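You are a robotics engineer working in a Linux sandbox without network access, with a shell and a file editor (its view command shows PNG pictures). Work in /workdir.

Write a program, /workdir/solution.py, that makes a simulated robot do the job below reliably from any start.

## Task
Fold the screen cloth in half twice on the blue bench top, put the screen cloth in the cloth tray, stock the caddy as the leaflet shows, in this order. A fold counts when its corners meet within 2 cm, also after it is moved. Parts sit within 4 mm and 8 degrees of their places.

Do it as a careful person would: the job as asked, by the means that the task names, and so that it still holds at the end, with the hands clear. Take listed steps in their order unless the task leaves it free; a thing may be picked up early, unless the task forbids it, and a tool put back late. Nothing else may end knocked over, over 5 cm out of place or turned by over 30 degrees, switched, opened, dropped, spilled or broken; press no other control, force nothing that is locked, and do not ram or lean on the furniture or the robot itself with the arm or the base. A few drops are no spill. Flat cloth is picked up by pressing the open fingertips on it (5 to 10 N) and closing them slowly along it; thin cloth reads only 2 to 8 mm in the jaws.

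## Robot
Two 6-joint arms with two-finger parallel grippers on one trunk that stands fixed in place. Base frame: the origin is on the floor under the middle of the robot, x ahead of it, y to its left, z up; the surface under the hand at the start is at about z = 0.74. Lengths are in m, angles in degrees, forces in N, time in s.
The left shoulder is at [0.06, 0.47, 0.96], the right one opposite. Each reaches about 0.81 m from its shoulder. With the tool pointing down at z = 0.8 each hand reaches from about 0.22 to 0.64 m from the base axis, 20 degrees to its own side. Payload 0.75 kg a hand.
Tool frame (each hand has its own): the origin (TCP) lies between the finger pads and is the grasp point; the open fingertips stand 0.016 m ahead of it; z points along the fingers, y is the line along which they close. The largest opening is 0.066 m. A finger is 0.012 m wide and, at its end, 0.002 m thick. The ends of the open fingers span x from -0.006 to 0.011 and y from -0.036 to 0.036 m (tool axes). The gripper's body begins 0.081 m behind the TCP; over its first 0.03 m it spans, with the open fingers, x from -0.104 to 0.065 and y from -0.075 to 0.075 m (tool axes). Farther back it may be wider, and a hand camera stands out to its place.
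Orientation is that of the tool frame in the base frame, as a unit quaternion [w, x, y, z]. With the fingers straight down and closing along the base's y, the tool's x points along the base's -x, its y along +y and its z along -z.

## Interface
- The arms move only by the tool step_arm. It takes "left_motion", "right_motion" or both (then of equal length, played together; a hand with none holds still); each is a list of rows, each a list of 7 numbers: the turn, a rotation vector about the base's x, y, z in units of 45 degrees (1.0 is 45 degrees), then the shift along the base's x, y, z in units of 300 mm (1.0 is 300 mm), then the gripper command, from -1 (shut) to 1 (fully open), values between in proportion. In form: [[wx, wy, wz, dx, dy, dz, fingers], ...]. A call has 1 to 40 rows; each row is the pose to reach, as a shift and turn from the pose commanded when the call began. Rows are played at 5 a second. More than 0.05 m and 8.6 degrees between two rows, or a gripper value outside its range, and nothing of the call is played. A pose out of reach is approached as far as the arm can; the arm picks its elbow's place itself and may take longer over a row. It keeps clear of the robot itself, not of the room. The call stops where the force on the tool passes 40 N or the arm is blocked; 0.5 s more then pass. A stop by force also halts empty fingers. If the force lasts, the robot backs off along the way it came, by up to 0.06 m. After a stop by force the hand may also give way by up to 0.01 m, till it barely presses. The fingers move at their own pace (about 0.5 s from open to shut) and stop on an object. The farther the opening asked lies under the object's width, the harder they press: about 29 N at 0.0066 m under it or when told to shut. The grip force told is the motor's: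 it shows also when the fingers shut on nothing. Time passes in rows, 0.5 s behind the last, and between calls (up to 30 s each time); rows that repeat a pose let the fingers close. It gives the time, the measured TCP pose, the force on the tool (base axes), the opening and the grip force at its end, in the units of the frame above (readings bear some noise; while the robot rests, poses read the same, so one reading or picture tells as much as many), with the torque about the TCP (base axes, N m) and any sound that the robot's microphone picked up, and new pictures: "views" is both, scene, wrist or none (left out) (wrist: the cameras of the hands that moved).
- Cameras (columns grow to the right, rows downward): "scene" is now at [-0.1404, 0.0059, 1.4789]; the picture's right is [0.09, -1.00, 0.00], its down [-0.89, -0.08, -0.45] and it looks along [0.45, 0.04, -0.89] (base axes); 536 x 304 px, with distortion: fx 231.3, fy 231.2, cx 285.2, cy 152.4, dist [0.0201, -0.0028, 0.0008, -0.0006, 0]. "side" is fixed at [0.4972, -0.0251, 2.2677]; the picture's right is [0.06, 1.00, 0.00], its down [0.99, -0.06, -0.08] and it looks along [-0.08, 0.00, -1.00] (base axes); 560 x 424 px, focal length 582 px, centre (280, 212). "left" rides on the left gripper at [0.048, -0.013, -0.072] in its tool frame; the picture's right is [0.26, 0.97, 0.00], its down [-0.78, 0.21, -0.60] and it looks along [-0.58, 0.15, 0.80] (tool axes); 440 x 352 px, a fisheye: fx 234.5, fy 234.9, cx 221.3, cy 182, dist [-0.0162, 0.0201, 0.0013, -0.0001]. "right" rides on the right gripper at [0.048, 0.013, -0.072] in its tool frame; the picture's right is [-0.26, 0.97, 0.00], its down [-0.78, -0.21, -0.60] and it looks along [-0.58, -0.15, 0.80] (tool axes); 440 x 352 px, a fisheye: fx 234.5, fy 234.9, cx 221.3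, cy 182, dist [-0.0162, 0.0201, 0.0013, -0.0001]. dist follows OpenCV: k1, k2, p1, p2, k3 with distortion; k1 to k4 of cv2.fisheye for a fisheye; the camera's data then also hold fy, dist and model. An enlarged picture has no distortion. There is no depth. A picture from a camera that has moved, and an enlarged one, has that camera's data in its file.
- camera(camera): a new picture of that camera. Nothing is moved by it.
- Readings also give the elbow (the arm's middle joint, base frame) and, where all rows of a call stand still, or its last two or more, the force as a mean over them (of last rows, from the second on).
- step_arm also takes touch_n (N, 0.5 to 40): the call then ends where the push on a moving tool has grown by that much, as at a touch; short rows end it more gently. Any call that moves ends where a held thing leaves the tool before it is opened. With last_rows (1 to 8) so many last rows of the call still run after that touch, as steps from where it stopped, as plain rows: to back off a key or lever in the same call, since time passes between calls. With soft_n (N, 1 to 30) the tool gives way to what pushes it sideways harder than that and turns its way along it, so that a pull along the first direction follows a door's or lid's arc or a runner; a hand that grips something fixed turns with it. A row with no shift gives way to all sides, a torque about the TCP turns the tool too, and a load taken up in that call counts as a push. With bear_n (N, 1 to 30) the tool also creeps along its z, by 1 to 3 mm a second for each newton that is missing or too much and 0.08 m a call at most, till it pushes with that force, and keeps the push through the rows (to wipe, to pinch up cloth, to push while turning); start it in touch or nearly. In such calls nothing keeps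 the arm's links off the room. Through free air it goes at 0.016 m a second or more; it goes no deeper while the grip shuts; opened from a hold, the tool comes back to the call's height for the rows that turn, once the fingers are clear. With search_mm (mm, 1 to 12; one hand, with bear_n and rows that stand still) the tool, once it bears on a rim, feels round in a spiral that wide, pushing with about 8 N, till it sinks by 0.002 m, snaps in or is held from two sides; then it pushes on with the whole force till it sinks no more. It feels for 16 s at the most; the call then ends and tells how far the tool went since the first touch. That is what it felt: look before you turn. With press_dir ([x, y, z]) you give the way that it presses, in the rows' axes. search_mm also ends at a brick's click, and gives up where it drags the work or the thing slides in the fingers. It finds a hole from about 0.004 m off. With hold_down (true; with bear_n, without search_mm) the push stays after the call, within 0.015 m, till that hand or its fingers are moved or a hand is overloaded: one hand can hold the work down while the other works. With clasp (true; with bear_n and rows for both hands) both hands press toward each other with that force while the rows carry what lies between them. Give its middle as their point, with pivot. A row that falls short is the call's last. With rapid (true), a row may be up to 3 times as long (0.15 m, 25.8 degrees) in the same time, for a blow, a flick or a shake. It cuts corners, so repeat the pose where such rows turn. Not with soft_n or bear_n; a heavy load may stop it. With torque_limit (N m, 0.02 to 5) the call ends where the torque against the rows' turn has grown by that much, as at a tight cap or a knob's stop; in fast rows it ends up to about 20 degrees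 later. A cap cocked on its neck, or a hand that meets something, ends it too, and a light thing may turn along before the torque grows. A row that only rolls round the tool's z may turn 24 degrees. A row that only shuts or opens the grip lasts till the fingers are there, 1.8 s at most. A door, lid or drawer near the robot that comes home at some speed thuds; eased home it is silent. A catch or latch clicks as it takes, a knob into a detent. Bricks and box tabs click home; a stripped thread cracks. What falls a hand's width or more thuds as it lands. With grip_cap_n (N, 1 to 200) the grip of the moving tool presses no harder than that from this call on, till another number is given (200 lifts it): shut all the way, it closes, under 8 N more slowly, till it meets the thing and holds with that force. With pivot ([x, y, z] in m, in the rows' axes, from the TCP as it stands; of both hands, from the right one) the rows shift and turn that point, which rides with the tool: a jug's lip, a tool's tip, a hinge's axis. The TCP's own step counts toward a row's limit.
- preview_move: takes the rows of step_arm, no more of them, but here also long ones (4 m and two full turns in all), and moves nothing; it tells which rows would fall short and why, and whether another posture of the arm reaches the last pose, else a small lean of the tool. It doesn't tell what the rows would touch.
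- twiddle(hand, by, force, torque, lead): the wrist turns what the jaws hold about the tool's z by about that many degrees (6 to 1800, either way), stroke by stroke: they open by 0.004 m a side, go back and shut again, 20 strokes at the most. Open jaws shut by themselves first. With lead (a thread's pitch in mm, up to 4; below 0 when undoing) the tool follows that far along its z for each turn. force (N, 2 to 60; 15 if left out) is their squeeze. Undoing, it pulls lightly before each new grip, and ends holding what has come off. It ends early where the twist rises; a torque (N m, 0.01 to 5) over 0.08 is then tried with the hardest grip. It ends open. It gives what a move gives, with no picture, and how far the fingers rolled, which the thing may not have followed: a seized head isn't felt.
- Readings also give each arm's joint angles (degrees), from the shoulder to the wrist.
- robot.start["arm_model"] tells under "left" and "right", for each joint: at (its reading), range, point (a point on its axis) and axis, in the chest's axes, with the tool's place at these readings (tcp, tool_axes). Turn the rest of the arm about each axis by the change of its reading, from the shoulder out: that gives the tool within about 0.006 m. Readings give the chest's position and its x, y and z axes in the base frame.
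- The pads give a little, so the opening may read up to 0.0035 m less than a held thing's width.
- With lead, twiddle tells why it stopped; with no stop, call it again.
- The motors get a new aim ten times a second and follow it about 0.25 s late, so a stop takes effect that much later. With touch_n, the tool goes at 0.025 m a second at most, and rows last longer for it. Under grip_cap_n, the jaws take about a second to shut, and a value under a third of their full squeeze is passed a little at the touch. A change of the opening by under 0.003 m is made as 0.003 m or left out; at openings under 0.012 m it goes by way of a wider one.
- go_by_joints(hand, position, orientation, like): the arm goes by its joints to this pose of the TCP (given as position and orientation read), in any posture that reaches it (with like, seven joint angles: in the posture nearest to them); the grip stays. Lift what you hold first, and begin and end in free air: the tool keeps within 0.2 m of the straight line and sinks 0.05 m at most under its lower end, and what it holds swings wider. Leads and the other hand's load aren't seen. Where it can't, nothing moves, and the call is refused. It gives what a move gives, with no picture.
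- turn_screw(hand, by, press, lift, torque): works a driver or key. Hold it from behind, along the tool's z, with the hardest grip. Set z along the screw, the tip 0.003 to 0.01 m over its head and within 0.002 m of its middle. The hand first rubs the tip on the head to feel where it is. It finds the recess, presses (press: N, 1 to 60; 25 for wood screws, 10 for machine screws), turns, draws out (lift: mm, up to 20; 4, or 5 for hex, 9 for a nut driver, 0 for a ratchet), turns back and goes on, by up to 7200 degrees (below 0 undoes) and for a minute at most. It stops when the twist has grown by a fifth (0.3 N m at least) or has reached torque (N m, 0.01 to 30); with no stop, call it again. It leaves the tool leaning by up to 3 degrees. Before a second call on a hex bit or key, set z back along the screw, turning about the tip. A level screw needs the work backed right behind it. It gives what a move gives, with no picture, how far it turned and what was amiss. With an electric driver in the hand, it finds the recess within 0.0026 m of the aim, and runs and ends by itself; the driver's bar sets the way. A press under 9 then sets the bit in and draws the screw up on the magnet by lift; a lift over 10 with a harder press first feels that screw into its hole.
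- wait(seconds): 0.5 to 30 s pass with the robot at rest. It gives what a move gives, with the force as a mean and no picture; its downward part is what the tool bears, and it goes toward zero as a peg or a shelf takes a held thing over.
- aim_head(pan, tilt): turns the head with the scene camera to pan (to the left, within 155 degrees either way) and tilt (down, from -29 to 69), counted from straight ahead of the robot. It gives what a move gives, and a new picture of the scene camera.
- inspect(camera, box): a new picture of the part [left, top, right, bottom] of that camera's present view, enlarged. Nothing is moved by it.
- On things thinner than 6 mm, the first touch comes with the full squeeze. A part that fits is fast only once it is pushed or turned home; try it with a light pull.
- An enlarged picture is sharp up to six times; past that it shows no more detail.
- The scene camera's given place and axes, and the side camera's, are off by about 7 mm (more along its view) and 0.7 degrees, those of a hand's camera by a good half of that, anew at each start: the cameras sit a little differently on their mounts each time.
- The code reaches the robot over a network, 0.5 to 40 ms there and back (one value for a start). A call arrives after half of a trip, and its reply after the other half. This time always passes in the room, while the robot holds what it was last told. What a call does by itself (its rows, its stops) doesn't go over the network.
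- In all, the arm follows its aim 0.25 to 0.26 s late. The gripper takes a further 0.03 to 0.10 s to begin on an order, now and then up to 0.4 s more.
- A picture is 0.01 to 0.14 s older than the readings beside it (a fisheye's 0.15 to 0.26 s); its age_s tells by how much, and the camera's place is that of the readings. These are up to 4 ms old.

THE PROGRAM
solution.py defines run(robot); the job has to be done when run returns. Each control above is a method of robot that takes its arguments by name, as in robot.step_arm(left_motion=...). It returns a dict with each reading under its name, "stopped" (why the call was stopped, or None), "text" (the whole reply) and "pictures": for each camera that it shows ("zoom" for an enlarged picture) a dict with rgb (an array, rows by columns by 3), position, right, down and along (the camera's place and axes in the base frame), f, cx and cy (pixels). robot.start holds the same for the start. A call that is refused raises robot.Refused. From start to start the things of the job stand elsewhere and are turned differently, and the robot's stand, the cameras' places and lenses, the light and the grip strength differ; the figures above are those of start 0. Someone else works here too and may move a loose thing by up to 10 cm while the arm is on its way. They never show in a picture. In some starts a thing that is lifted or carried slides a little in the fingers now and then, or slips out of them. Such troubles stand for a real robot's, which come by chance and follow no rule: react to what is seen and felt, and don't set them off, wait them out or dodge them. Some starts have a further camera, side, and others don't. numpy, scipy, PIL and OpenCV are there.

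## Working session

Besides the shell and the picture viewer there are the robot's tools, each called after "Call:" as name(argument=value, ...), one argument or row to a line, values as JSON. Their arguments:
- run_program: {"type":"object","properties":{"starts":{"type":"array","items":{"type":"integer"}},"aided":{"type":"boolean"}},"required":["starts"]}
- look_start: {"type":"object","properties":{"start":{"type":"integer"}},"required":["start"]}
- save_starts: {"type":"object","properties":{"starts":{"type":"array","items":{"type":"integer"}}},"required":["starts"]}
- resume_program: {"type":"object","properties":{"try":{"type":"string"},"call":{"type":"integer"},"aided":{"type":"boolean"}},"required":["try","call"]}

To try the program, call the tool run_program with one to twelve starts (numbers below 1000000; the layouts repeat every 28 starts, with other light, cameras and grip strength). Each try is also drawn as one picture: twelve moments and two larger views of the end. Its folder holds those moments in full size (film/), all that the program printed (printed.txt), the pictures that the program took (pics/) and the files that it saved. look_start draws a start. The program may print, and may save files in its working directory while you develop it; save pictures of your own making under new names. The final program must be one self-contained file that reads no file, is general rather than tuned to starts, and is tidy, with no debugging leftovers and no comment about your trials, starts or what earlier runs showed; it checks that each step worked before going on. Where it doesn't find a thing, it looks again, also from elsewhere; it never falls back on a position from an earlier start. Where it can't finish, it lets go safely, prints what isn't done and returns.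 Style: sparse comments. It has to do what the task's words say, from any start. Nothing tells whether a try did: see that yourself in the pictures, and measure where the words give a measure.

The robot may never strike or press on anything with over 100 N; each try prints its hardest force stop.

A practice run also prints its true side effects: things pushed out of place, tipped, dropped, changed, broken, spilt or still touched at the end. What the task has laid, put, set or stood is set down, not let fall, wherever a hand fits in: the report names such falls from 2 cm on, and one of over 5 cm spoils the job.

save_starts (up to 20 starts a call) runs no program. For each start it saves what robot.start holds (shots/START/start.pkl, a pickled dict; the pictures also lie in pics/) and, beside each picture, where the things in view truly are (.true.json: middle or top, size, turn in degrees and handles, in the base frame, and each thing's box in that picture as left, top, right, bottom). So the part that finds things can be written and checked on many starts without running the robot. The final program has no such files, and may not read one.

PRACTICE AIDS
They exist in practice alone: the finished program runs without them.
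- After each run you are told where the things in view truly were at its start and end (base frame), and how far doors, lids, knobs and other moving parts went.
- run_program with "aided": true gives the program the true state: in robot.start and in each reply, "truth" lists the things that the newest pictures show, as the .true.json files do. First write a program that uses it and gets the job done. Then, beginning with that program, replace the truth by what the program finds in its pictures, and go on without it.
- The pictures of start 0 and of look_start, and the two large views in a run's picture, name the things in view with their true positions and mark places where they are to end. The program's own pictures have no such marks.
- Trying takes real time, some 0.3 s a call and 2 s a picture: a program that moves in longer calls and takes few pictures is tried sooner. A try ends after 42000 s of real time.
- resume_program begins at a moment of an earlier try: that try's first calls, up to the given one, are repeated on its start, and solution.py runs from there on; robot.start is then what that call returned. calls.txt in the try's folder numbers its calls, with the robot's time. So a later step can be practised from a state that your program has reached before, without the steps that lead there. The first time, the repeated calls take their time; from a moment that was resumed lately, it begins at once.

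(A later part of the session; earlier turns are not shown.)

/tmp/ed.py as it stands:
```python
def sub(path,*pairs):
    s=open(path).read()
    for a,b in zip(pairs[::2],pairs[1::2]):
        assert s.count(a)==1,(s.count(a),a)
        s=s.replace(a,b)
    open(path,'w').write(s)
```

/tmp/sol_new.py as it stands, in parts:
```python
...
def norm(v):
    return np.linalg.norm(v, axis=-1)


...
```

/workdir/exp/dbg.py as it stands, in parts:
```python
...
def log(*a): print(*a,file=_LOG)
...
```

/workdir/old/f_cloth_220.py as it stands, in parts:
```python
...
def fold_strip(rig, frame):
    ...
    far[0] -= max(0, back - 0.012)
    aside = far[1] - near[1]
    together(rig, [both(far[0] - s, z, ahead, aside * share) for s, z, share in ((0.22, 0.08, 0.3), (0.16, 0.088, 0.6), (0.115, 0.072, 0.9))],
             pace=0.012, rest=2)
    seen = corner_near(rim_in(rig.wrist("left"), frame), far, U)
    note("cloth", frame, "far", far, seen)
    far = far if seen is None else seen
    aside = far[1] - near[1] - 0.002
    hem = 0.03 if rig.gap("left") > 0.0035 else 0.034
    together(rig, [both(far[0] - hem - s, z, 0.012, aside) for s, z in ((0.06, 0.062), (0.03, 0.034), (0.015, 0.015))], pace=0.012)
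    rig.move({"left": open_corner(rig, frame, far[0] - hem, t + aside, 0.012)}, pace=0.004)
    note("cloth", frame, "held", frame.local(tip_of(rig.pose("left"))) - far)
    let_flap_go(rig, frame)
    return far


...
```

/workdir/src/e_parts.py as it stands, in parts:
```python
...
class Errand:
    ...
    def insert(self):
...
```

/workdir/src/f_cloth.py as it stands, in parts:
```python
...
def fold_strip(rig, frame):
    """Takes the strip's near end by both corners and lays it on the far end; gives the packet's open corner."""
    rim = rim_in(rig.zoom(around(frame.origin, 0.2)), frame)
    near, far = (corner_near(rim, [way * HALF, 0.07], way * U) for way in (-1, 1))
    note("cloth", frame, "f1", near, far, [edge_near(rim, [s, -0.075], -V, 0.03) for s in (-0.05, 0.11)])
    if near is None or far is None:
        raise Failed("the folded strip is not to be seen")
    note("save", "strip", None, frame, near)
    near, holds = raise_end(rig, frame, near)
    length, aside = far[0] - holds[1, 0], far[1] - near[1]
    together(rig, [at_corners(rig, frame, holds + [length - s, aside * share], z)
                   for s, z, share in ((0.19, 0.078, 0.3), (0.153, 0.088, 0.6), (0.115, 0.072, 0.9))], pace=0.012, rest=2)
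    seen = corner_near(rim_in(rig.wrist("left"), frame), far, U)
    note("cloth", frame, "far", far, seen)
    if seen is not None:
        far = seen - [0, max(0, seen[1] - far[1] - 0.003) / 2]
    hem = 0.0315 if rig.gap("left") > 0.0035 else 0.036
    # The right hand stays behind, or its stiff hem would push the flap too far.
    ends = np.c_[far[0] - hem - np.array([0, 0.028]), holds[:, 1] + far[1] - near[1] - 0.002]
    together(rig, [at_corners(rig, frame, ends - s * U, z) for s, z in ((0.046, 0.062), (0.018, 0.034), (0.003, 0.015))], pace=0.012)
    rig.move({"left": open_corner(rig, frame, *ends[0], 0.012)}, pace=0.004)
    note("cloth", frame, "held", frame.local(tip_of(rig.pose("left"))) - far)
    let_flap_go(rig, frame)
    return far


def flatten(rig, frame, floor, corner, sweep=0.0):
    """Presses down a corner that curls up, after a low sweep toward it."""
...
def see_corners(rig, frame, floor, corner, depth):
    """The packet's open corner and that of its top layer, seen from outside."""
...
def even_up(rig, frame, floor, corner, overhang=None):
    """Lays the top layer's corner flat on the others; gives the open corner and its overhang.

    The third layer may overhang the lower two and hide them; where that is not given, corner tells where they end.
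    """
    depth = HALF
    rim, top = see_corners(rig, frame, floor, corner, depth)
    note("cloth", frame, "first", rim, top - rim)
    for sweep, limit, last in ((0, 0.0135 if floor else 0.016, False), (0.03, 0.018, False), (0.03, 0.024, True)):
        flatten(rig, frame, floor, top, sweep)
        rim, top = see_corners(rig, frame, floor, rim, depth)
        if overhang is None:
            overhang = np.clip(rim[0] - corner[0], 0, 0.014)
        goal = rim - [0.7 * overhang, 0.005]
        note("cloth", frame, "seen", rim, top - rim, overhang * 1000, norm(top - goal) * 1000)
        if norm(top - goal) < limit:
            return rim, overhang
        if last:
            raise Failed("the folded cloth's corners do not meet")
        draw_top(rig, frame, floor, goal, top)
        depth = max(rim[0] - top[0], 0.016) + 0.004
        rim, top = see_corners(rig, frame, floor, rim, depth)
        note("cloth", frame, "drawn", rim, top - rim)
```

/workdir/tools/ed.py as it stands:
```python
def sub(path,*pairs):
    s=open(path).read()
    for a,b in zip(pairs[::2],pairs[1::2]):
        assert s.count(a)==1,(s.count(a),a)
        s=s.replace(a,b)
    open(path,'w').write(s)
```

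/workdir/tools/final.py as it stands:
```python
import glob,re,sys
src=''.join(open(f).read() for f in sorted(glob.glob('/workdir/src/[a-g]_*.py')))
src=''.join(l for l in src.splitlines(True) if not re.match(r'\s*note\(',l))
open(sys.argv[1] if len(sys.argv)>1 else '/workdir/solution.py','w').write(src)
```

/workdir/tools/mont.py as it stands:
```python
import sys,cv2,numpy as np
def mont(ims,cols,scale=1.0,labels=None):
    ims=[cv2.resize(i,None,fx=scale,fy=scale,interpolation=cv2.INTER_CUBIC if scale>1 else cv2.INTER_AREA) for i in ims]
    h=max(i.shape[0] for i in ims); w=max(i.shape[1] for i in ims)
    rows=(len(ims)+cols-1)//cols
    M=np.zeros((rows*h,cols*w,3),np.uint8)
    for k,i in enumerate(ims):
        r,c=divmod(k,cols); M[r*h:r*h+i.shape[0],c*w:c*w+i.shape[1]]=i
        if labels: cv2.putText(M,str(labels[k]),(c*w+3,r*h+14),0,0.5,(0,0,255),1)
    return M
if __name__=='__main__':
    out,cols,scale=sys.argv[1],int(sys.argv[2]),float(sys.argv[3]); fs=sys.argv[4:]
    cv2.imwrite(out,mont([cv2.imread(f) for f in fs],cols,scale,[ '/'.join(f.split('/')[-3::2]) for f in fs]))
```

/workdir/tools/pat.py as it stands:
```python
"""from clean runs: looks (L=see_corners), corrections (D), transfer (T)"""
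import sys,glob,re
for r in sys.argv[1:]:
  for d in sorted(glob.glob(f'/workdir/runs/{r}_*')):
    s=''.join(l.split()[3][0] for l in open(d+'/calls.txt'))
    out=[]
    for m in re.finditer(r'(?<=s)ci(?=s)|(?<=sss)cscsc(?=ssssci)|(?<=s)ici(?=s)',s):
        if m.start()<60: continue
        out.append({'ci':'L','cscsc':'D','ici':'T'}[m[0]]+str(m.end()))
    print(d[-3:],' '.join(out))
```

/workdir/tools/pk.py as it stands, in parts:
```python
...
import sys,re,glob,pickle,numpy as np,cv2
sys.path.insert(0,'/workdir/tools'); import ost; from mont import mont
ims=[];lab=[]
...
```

```bash
cd /workdir && cat > tools/opt2.py <<'E'
import glob,re,sys,numpy as np
from scipy.stats import norm as N
S=[]
for d in sorted(glob.glob('/workdir/runs/*_start*')):
    r=int(d.split('/')[-1].split('_')[0])
    if r<int(sys.argv[1]) or r==321: continue
    try: L=open(d+'/log.txt').read().split('\n')
    except: continue
    if not any(l.startswith('N pinch') for l in L): continue
    k=[i for i,l in enumerate(L) if l.startswith('SAVE tray')]
    if not k: continue
    se=[l for l in L[k[0]:] if l.startswith('C seen')]
    lf=[float(l.split()[3]) for l in L if l.startswith('N lifted')]
    if any(l.startswith('C pinched') for l in L[:k[0]]): continue
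    f1=[l for l in L if l.startswith('C f1')][0]; g=[list(map(float,x.split())) for x in re.findall(r'\(([^)]*)\)',f1)]
    pl=[l for l in L if l.startswith('N plan')][-1]; pl=list(map(float,re.findall(r'-?\d+\.?\d*',pl)[1:4]))
    h=[list(map(float,x.split())) for x in re.findall(r'\(([^)]*)\)',[l for l in L if l.startswith('N hang')][0])]
    pn=list(map(float,re.findall(r'-?\d+\.?\d*',[l for l in L if l.startswith('N pinch')][-1])[1:]))
    S.append((np.array([[0,0,0]]+[list(map(float,x.split())) for x in re.findall(r'\(([^)]*)\)',se[0])][:3]),lf[-1],g,pl,h,pn,d))
for name,sel in(('nested',[s for s in S if s[1]>3.5]),('L',[s for s in S if s[1]<=3.5])):
    Q=np.array([s[0] for s in sel]); print(name,len(Q),'mean',Q.mean(0).round(1).tolist(),'sd',Q.std(0).round(1).tolist())
    for dv in(-2,0,2,4):
        row=[]
        for du in(-4,-2,0,1,2,3,4,6):
            P=Q+np.array([0,0,1,1])[:,None]*[du,dv,0]; m=np.linalg.norm(P[:,:,None]-P[:,None],axis=-1).max((1,2)); row.append('%4.1f'%(100*N.cdf((m-20)/1.5).mean()))
        print(' dv',dv,*row)
X=np.array([[1,s[3][0]-430,s[3][1]-60,s[3][2],s[4][2][1]-s[4][3][1],s[4][2][0]-s[4][3][0],s[4][0][1],s[5][4],s[5][5],s[5][2]] for s in S]); y=np.array([s[2][1][0] for s in S])
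for j,n in enumerate('1 x y ang spread hangu hangv ru rv lu'.split()):
    if j: print(n,np.corrcoef(X[:,j],y)[0,1].round(2),np.polyfit(X[:,j],y,1).round(3),X[:,j].std().round(1))
print(y.mean(),y.std())
E
python3 tools/opt2.py 292; python3 tools/opt2.py 278 | tail -10; sed -n 1,40p exp/e63.py
```

```text
nested 38 mean [[0.0, 0.0, 0.0], [2.4, 5.3, 1.6], [5.4, 0.9, 10.9], [-3.4, 1.8, 14.7]] sd [[0.0, 0.0, 0.0], [2.6, 3.7, 0.5], [2.2, 4.2, 1.8], [5.0, 4.8, 0.8]]
 dv -2 28.7 19.7 13.7 12.1 11.5 11.8 12.9 18.2
 dv 0 26.5 18.0 12.3 10.9 10.4 10.7 11.9 17.2
 dv 2 27.3 19.7 14.5 13.0 12.4 12.7 13.7 18.4
 dv 4 31.2 24.3 19.4 17.9 17.1 17.2 18.1 22.3
L 7 mean [[0.0, 0.0, 0.0], [3.3, 4.6, 1.7], [7.7, -0.1, 2.6], [-0.9, 0.9, 10.6]] sd [[0.0, 0.0, 0.0], [0.9, 1.9, 0.5], [7.4, 2.4, 1.0], [5.3, 3.3, 5.7]]
 dv -2 18.0 15.6 14.8 14.6 14.7 14.8 15.0 15.9
 dv 0 14.0 14.5 14.5 14.5 14.5 14.5 14.7 15.3
 dv 2 12.2 14.2 14.4 14.4 14.4 14.5 14.6 15.1
 dv 4 12.6 14.4 14.5 14.5 14.5 14.5 14.7 15.3
x 0.07 [0.009 3.194] 10.8
y -0.27 [-0.021  3.786] 17.4
ang -0.13 [-0.089  2.939] 2.0
spread -0.32 [-0.085  4.089] 5.1
hangu 0.35 [0.374 3.169] 1.3
hangv 0.55 [0.117 3.814] 6.5
ru -0.05 [-0.058  3.016] 1.3
rv -0.1 [-0.111  2.985] 1.3
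lu -0.29 [-0.564  3.299] 0.7
3.0444444444444443 1.381714805040872
x 0.05 [0.006 3.273] 11.7
y -0.27 [-0.02   3.828] 18.1
ang -0.11 [-0.063  3.104] 2.3
spread -0.3 [-0.079  4.119] 5.0
hangu 0.33 [0.336 3.284] 1.3
hangv 0.44 [0.098 3.901] 6.0
ru 0.0 [0.005 3.177] 1.2
rv -0.02 [-0.019  3.166] 1.2
lu -0.18 [-0.354  3.351] 0.7
3.175 1.3301785594423028
def lay_strip(rig, line, span, frame):
    top, over = LAYING[0, 1], Frame(frame.xy(0, LAYING[0, 0]), frame.angle)
    together(rig, [hanging(rig, line, 0, z, span) for z in (0.045, 0.1, top)], pace=0.015)
    together(rig, [hanging(rig, between(line, over, k), 0, top, span) for k in np.linspace(0.125, 1, 8)], pace=0.02, rest=6)
    note("hang", over)
    stations = [hanging(rig, frame, t, z, span) for t, z in LAYING[1:]]
    t, z = LAYING[-1]
    stations[-1]["right"] = closed_corner(rig, frame, -span / 2, t, z)
    if START%2:
        stations += [dict(hanging(rig, frame, tt, zz, span),right=closed_corner(rig, frame, -span / 2, t-0.002, zr)) for tt,zz,zr in ((-0.066,0.014,0.02),(-0.056,0.026,0.02))]
    together(rig, stations, pace=0.012)
    note("laid", [rig.gap(hand) for hand in HANDS])
    rig.grip({"left": 0.03}, rows=2, rest=1, grip_cap_n=200)
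    rig.move({"left": raised(rig.pose("left"), 0.04), "right": closed_corner(rig, frame, -span / 2, t, 0.013)}, pace=0.008)
    go(rig, {"left": [hanging(rig, frame, 0.12, 0.15, 0.2)["left"], open_corner(rig, frame, -0.07, 0.17, 0.16)]})
```

```bash
cd /workdir && ls old; for f in old/f_cloth_1*.py; do echo $f; grep -A16 "^def lay_strip" $f | tail -9; done | tail -32; sed -n '/^def see_near_corner/,/^def pinch_open/p' src/f_cloth.py; sed -n '/^def straddle/,/^def see_near/p' src/f_cloth.py
```

```text
312
316
317
321
f_cloth_050.py
f_cloth_069.py
f_cloth_197.py
f_cloth_220.py
f_cloth_237.py
f_cloth_251.py
f_cloth_290.py
f_cloth_292.py
f_cloth_298.py
f_cloth_301.py
src_045
src_074
src_081
old/f_cloth_197.py
    stations[-1]["right"] = closed_corner(rig, frame, -span / 2, t, z)
    together(rig, stations, pace=0.012)
    note("laid", [rig.gap(hand) for hand in HANDS])
    rig.grip({"left": 0.03}, rows=2, rest=1, grip_cap_n=200)
    rig.move({"left": raised(rig.pose("left"), 0.04), "right": closed_corner(rig, frame, -span / 2 - 0.004, t - 0.004, 0.013)}, pace=0.008)
    go(rig, {"left": [hanging(rig, frame, 0.12, 0.15, 0.2)["left"], open_corner(rig, frame, -0.07, 0.17, 0.16)]})


def close_by(rig, way, gap, shift, roll=0.0, lead=0.0, force=20, till=0.0):
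def see_near_corner(rig, frame, corner):
    """The strip's near open corner from close by, and how far inside it to pinch, going by the lower layer's corner that juts out."""
    go(rig, {"left": open_corner(rig, frame, corner[0] + 0.015, corner[1] - 0.005, 0.05)}, {"left": 0.04}, rest=2, grip_cap_n=200)
    rim = rim_in(rig.wrist("left"), frame)
    seen = corner_near(rim, corner, -U)
    corner = corner if seen is None else np.array([min(seen[0], corner[0] + 0.001), max(seen[1], corner[1] - 0.0015)])
    lower = max(rim[0][norm(rim[0] - corner) < 0.016] - corner, key=lambda point: point @ [-1, 0.22], default=-0.007 * V)
    note("near", corner * 1000, float(lower[1] * 1000))
    return corner, np.clip(0.0097 - lower[1], 0.0135, 0.02)


def pinch_open_corner(rig, frame, end, t, gap, loose=0.013, light=0.005):
def straddle(rig, frame, posture, edge, t, out, gap, lean, force, outside=0.005):
    """Sets the left hand down with one finger on the cloth and the other just beyond its end, which faces out along u."""
    s = edge + out * (outside - gap / 2)
    for _ in range(3):
        touch_down(rig, {"left": posture(rig, frame, s, t, 0.002, out * lean)}, gap, force)
        rig.grip({"left": gap}, rest=1)
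        pose = rig.pose("left")
        finger = max((frame.local(pose[:3] + axes(pose) @ [0.008, side * rig.gap("left") / 2, TIP]) for side in (-1, 1)), key=lambda at_: out * at_[0])
        beyond = edge_near(rim_in(rig.wrist("left"), frame), finger, out * U, 0.02)
        note("land", (finger - [edge, t]) * 1000, beyond and beyond * 1000, (tip_of(pose)[2] - BENCH) * 1000, pose[5])
        if beyond is None or abs(beyond + outside) < 0.0055:
            break
        s += out * (beyond + outside)
        rig.move({"left": raised(pose, 0.025)}, pace=0.012)


def see_near_corner(rig, frame, corner):
```

```bash
cd /workdir && ls runs/323_start249/s_1[2-7]*.png | tr '\n' ' '; python3 tools/mont.py v/m1.png 4 1.0 runs/323_start249/s_125l.png runs/323_start249/s_130l.png runs/323_start249/s_138l.png runs/323_start249/s_145z.png runs/323_start333/s_118l.png runs/323_start333/s_123l.png runs/323_start333/s_131l.png runs/323_start333/s_138z.png  runs/323_start305/s_119l.png runs/323_start305/s_126l.png runs/323_start305/s_134l.png runs/323_start305/s_141z.png
```

```text
runs/323_start249/s_121z.png runs/323_start249/s_122z.png runs/323_start249/s_125l.png runs/323_start249/s_130l.png runs/323_start249/s_132z.png runs/323_start249/s_138l.png runs/323_start249/s_139z.png runs/323_start249/s_141l.png runs/323_start249/s_142z.png runs/323_start249/s_145z.png runs/323_start249/s_149r.png runs/323_start249/s_154z.png runs/323_start249/s_161z.png runs/323_start249/s_163l.png runs/323_start249/s_164l.png runs/323_start249/s_165z.png runs/323_start249/s_173z.png runs/323_start249/s_175l.png runs/323_start249/s_176l.png runs/323_start249/s_177z.png 
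```

View /workdir/v/m1.png

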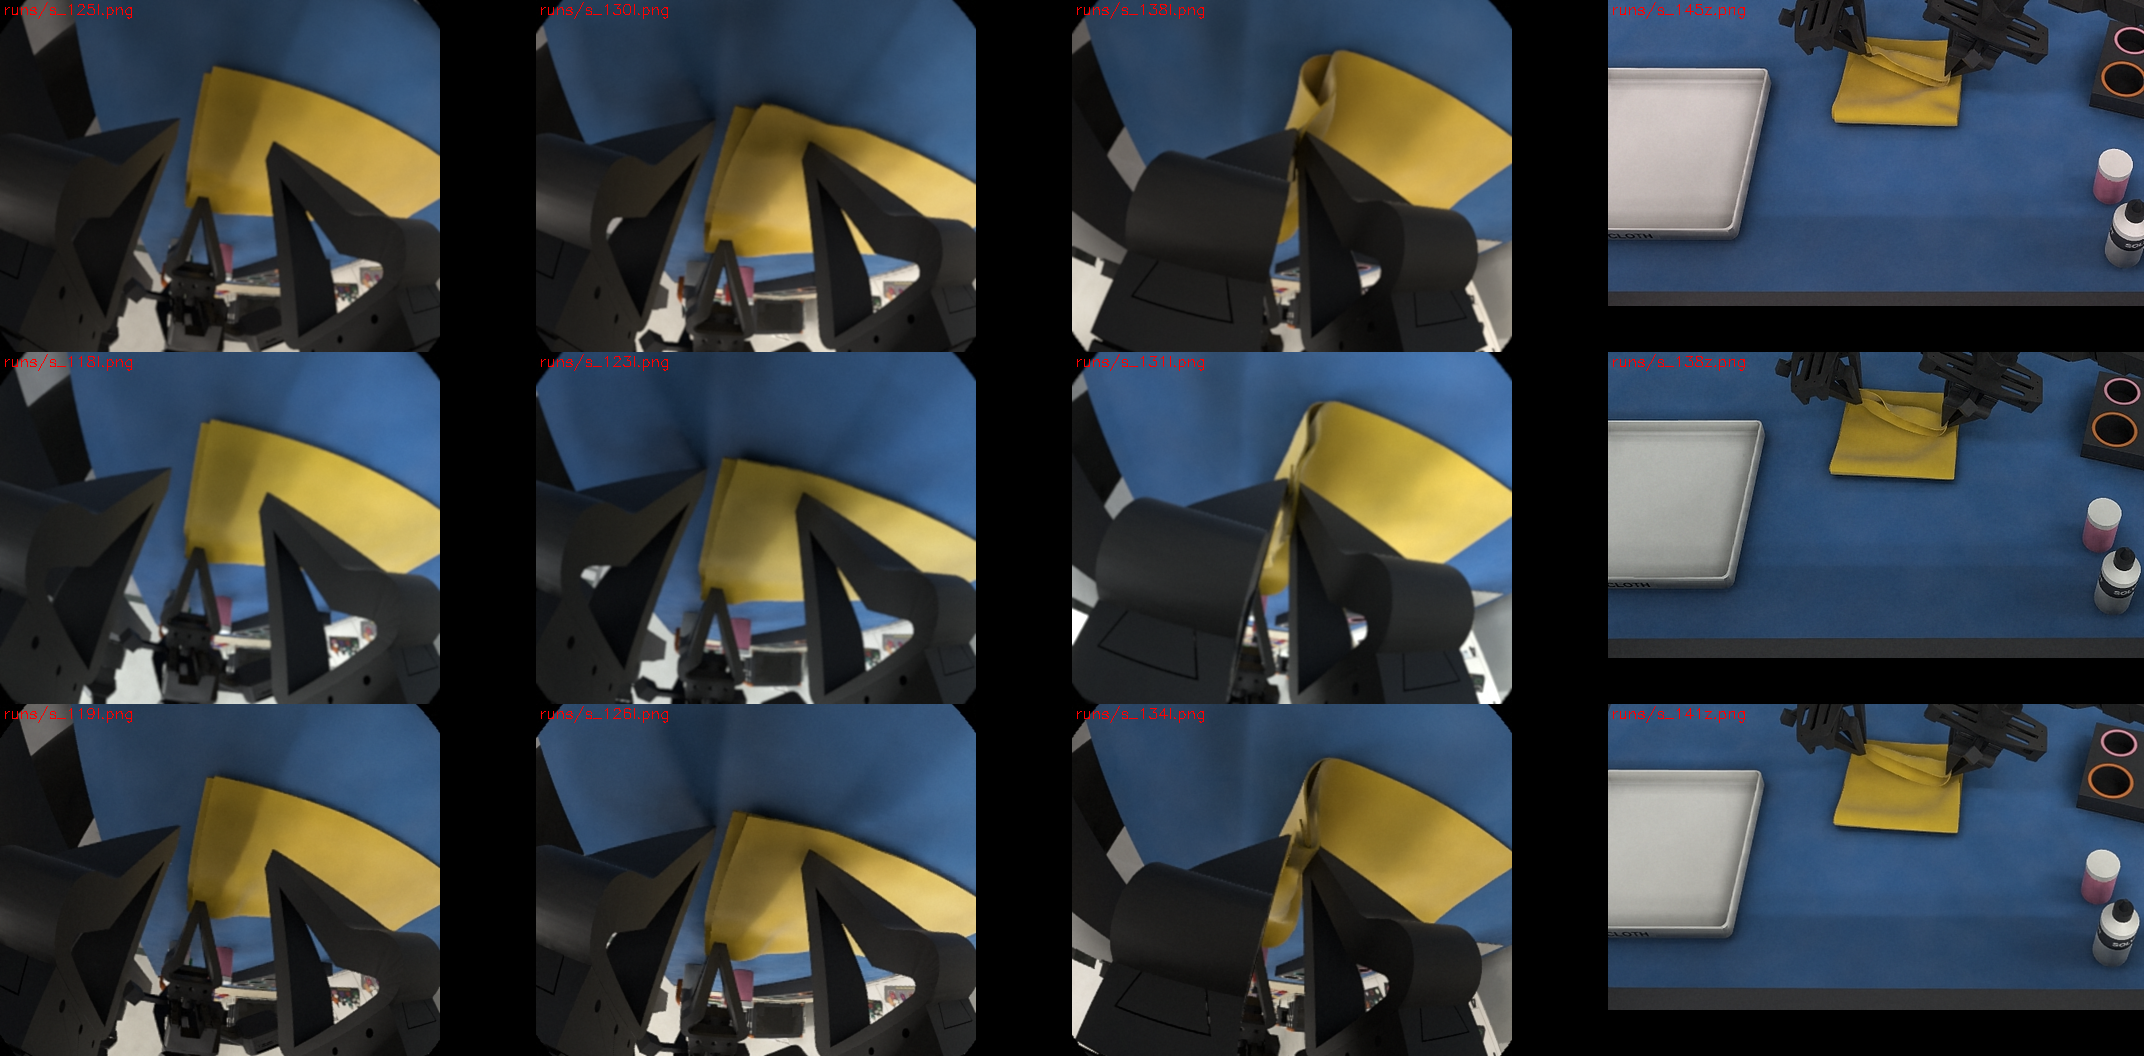

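```bash
cd /workdir && cat exp/e79.py && python3 - <<'E'
import sys; sys.path.insert(0,'/workdir/tools')
from ed import sub
sub('/workdir/src/f_cloth.py',
'''    for sweep, limit, last in ((0, 0.0135 if floor else 0.016, False), (0.03, 0.018, False), (0.03, 0.024, True)):
        flatten(rig, frame, floor, top, sweep)
        rim, top = see_corners(rig, frame, floor, rim, depth)
''','''    for draws, limit in enumerate((0.0135 if floor else 0.016, 0.018, 0.024)):
        for sweep in (0.03, 0) if draws else (0,):
            flatten(rig, frame, floor, top, sweep)
            rim, top = see_corners(rig, frame, floor, rim, depth)
''','''        if last:
''','''        if draws == 2:
''','hem = 0.0315 if','hem = 0.03 if')
E
sh tools/mk.sh exp/e79.py; python3 tools/pat.py 317 | grep -A6 621 | head -20; cat tools/cor.py
```

```text
FROM={476:'241',474:'241',358:'226',460:'226'}.get(START,'238')
def run(robot):
    overhang=restore(robot,'packet')[-1]
    rig,bench,frame=restore(robot,'tray')
    try: even_up(rig, frame, TRAY_FLOOR, np.array([0.074, 0.068]), 0.6 * overhang)
    except Failed as e: note("FAILED",e)
621 L112 L119 T123 T141 L144 L152 D163 L169 L178
622 L108 L118 T122 T139 L142 L150
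623 L115 L124 T128 T147 L150 L159
624 L117 L126 T130 T147 L150 L158
"""corrector table"""
import sys,re,glob,numpy as np
P=lambda l:np.array([[int(x) for x in p.split()] for p in re.findall(r'\(([^)]*)\)',l)])
B=lambda l:[np.array([float(x) for x in p.split()]) for p in re.findall(r'\[([^]]*)\]',l)]
for r in sys.argv[1:]:
  for d in sorted(glob.glob(f'/workdir/runs/{r}_*')):
    L=[l for l in open(d+'/log.txt') if l.startswith('C ')]
    for i,l in enumerate(L):
        if l.startswith('C pinched'):
            s=[x for x in L[:i] if x.startswith('C seen')][-1]; k=[x for x in L[i:i+4] if x.startswith('C slid')][-1]; dr=[x for x in L[i:] if x.startswith('C drawn')]; e=[x for x in L[i:] if x.startswith('C seen')]
            if not e: continue
            rim=B(s)[0]; oh=float(s.split()[-2]); g=rim[0]-0.7*oh; b,n=B(k)[0][[0,-1]]; c3=P(k)[3]
            f=lambda l:'%s %s %s'%(tuple(P(l)[1].tolist()),tuple(P(l)[2].tolist()),re.search(r'max (\d+)',l)[1])
            print(r,d[-3:],'T' if c3[2] else 'B',f(s),'g',l.split()[-1],'c1',P(k)[1][0],'slid',(c3-P(s)[3])[:2],'rel %.0f abs %.0f'%(g+n-b-c3[0],g+n-c3[0]),'->',tuple(P(dr[0])[2].tolist()),'->',f(e[0]))
```

Call:
resume_program(
  try="241_start476",
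  call=150,
  aided=true,
)

```text
start 476: the program ran to its end; ended at 260 s after 15 calls; force stops 0; side effects: none; picture: runs/324_start476/film.png
truly, at the start (base frame, m): screen cloth middle [0.464, 0.05, 0.741], its own corners [[0.311, 0.196, 0.741], [0.317, -0.102, 0.741], [0.616, -0.091, 0.742], [0.608, 0.198, 0.741]], 100% lying open; blue bench top top [0.585, 0.025, 0.74], turned -90.0 degrees; cloth tray inside top [0.435, 0.36, 0.744], turned -90.0 degrees; cleaning caddy middle [0.556, -0.33, 0.754], turned -74.0 degrees; solvent bottle middle [0.334, -0.441, 0.793], turned -14.0 degrees; screen spray middle [0.368, -0.203, 0.794], turned -9.0 degrees; finger cot tube middle [0.37, -0.274, 0.775], turned 73.0 degrees; air blower middle [0.42, -0.138, 0.794], turned -169.0 degrees; swab tube middle [0.404, -0.399, 0.783], turned 125.0 degrees; lens brush middle [0.353, -0.151, 0.78], turned 36.0 degrees; inspection torch middle [0.257, -0.43, 0.782], turned -157.0 degrees; sticker tub middle [0.292, -0.259, 0.769], turned 70.0 degrees; cloth tray middle [0.435, 0.36, 0.752], turned -90.0 degrees; leaflet middle [0.813, -0.264, 0.873], turned -88.0 degrees
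truly, at the end (base frame, m): screen cloth middle [0.43, 0.369, 0.748], its own corners [[0.507, 0.305, 0.746], [0.501, 0.296, 0.748], [0.503, 0.313, 0.755], [0.497, 0.304, 0.745]], 26% lying open; blue bench top top [0.585, 0.025, 0.74], turned -90.0 degrees; cloth tray inside top [0.435, 0.36, 0.744], turned -90.0 degrees; cleaning caddy middle [0.556, -0.33, 0.754], turned -74.0 degrees; solvent bottle middle [0.334, -0.441, 0.793], turned -14.0 degrees; screen spray middle [0.368, -0.203, 0.794], turned -9.0 degrees; finger cot tube middle [0.37, -0.274, 0.775], turned 73.0 degrees; air blower middle [0.319, -0.348, 0.794], turned 174.0 degrees; swab tube middle [0.404, -0.399, 0.783], turned 125.0 degrees; lens brush middle [0.353, -0.151, 0.78], turned 36.0 degrees; inspection torch middle [0.257, -0.43, 0.782], turned -157.0 degrees; sticker tub middle [0.292, -0.259, 0.769], turned 70.0 degrees; cloth tray middle [0.435, 0.36, 0.752], turned -90.0 degrees; pack of surface wipes middle [0.855, 0.225, 0.766], turned -93.0 degrees; box of nitrile gloves middle [0.845, 0.495, 0.773], turned -88.0 degrees; red lead middle [0.392, -0.915, 0.742]
```

```bash
cd /workdir && python3 tools/final.py && python3 tools/lint.py && cp solution.py sol_325.py && mkdir -p old/325 && cp src/*.py old/325/ && diff sol_317.py sol_325.py
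```

```text
963c963
<         self.caddy_drawn = False
---
>         self.caddy_slides = 0
1385,1386c1385,1389
< def slide_caddy(rig, bench, needed, pin):
<     """Takes the caddy by the web between two holes and draws it off the needed points, while the left hand pins the cloth."""
---
> def slide_caddy(rig, bench, needed, line):
>     """Takes the caddy by the web between two holes and slides it off the needed points, while the left hand pins the cloth.
> 
>     An edge that is caught under it yields only to a slow, steady pull.
>     """
1389,1390c1392,1394
<         return min([clearance(needed, [caddy])] + [caddy.distance(foot) - part.radius + 0.01 for part, foot in bench.parts.items()])
<     if bench.caddy_drawn:
---
>         gaps = [clearance(needed, [caddy])] + [caddy.distance(foot) - part.radius + 0.005 for part, foot in bench.parts.items()]
>         return min(*gaps, 0.01) - 0.1 * shift @ line.u
>     if bench.caddy_slides == 2:
1392c1396,1397
<     arm, shift = rig.arms["right"], max(0.025 * toward(np.arange(0, 360, 15)), key=room)
---
>     bench.caddy_slides += 1
>     arm, shift = rig.arms["right"], max(0.024 * toward(np.arange(0, 360, 5)), key=room)
1395c1400
<     start, end = (fingers_at(arm, xy, CADDY_TOP - BENCH - 0.011, heading) for xy in (web, web + shift))
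---
>     hold, pin = fingers_at(arm, web, CADDY_TOP - BENCH - 0.011, heading), hanging(rig, line, 0, 0.001, 0.2)["left"]
1397,1399c1402,1404
<     touch_down(rig, {"left": pin}, 0.04, 14)
<     travel(rig, start, TRAVEL, {"right": 0.06})
<     if rig.move({"right": [raised(start, 0.025), start]}, pace=0.01):
---
>     touch_down(rig, {"left": pin}, 0.04, 20)
>     travel(rig, hold, TRAVEL, {"right": 0.06})
>     if rig.move({"right": [raised(hold, 0.025), hold]}, pace=0.01):
1401,1403c1406,1409
<         rig.move({"right": [raised(start, 0.012), raised(end, 0.012)]}, pace=0.004)
<         rig.move({"right": raised(end, -0.001)}, pace=0.004)
<     bench.caddy_drawn = True
---
>         hold = rig.pose("right")
>         for share in np.arange(1, 13) / 12:
>             rig.move({"right": hold + [*share * shift, 0, 0, 0, 0]}, pace=0.002)
>             rig.take(rig.robot.wait(seconds=15))
1404a1411
>     go(rig, {"left": raised(pin, 0.03)}, pace=0.006)
1415c1422
<         return slide_caddy(rig, bench, np.vstack([pinch, spread]), hanging(rig, line, 0, 0.001, length - 0.08)["left"])
---
>         return slide_caddy(rig, bench, np.vstack([pinch, spread]), line)
1646c1653
<     hem = 0.0315 if rig.gap("left") > 0.0035 else 0.036
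---
>     hem = 0.03 if rig.gap("left") > 0.0035 else 0.036
1780,1782c1787,1790
<     for sweep, limit, last in ((0, 0.0135 if floor else 0.016, False), (0.03, 0.018, False), (0.03, 0.024, True)):
<         flatten(rig, frame, floor, top, sweep)
<         rim, top = see_corners(rig, frame, floor, rim, depth)
---
>     for draws, limit in enumerate((0.0135 if floor else 0.016, 0.018, 0.024)):
>         for sweep in (0.03, 0) if draws else (0,):
>             flatten(rig, frame, floor, top, sweep)
>             rim, top = see_corners(rig, frame, floor, rim, depth)
1788c1796
<         if last:
---
>         if draws == 2:
```

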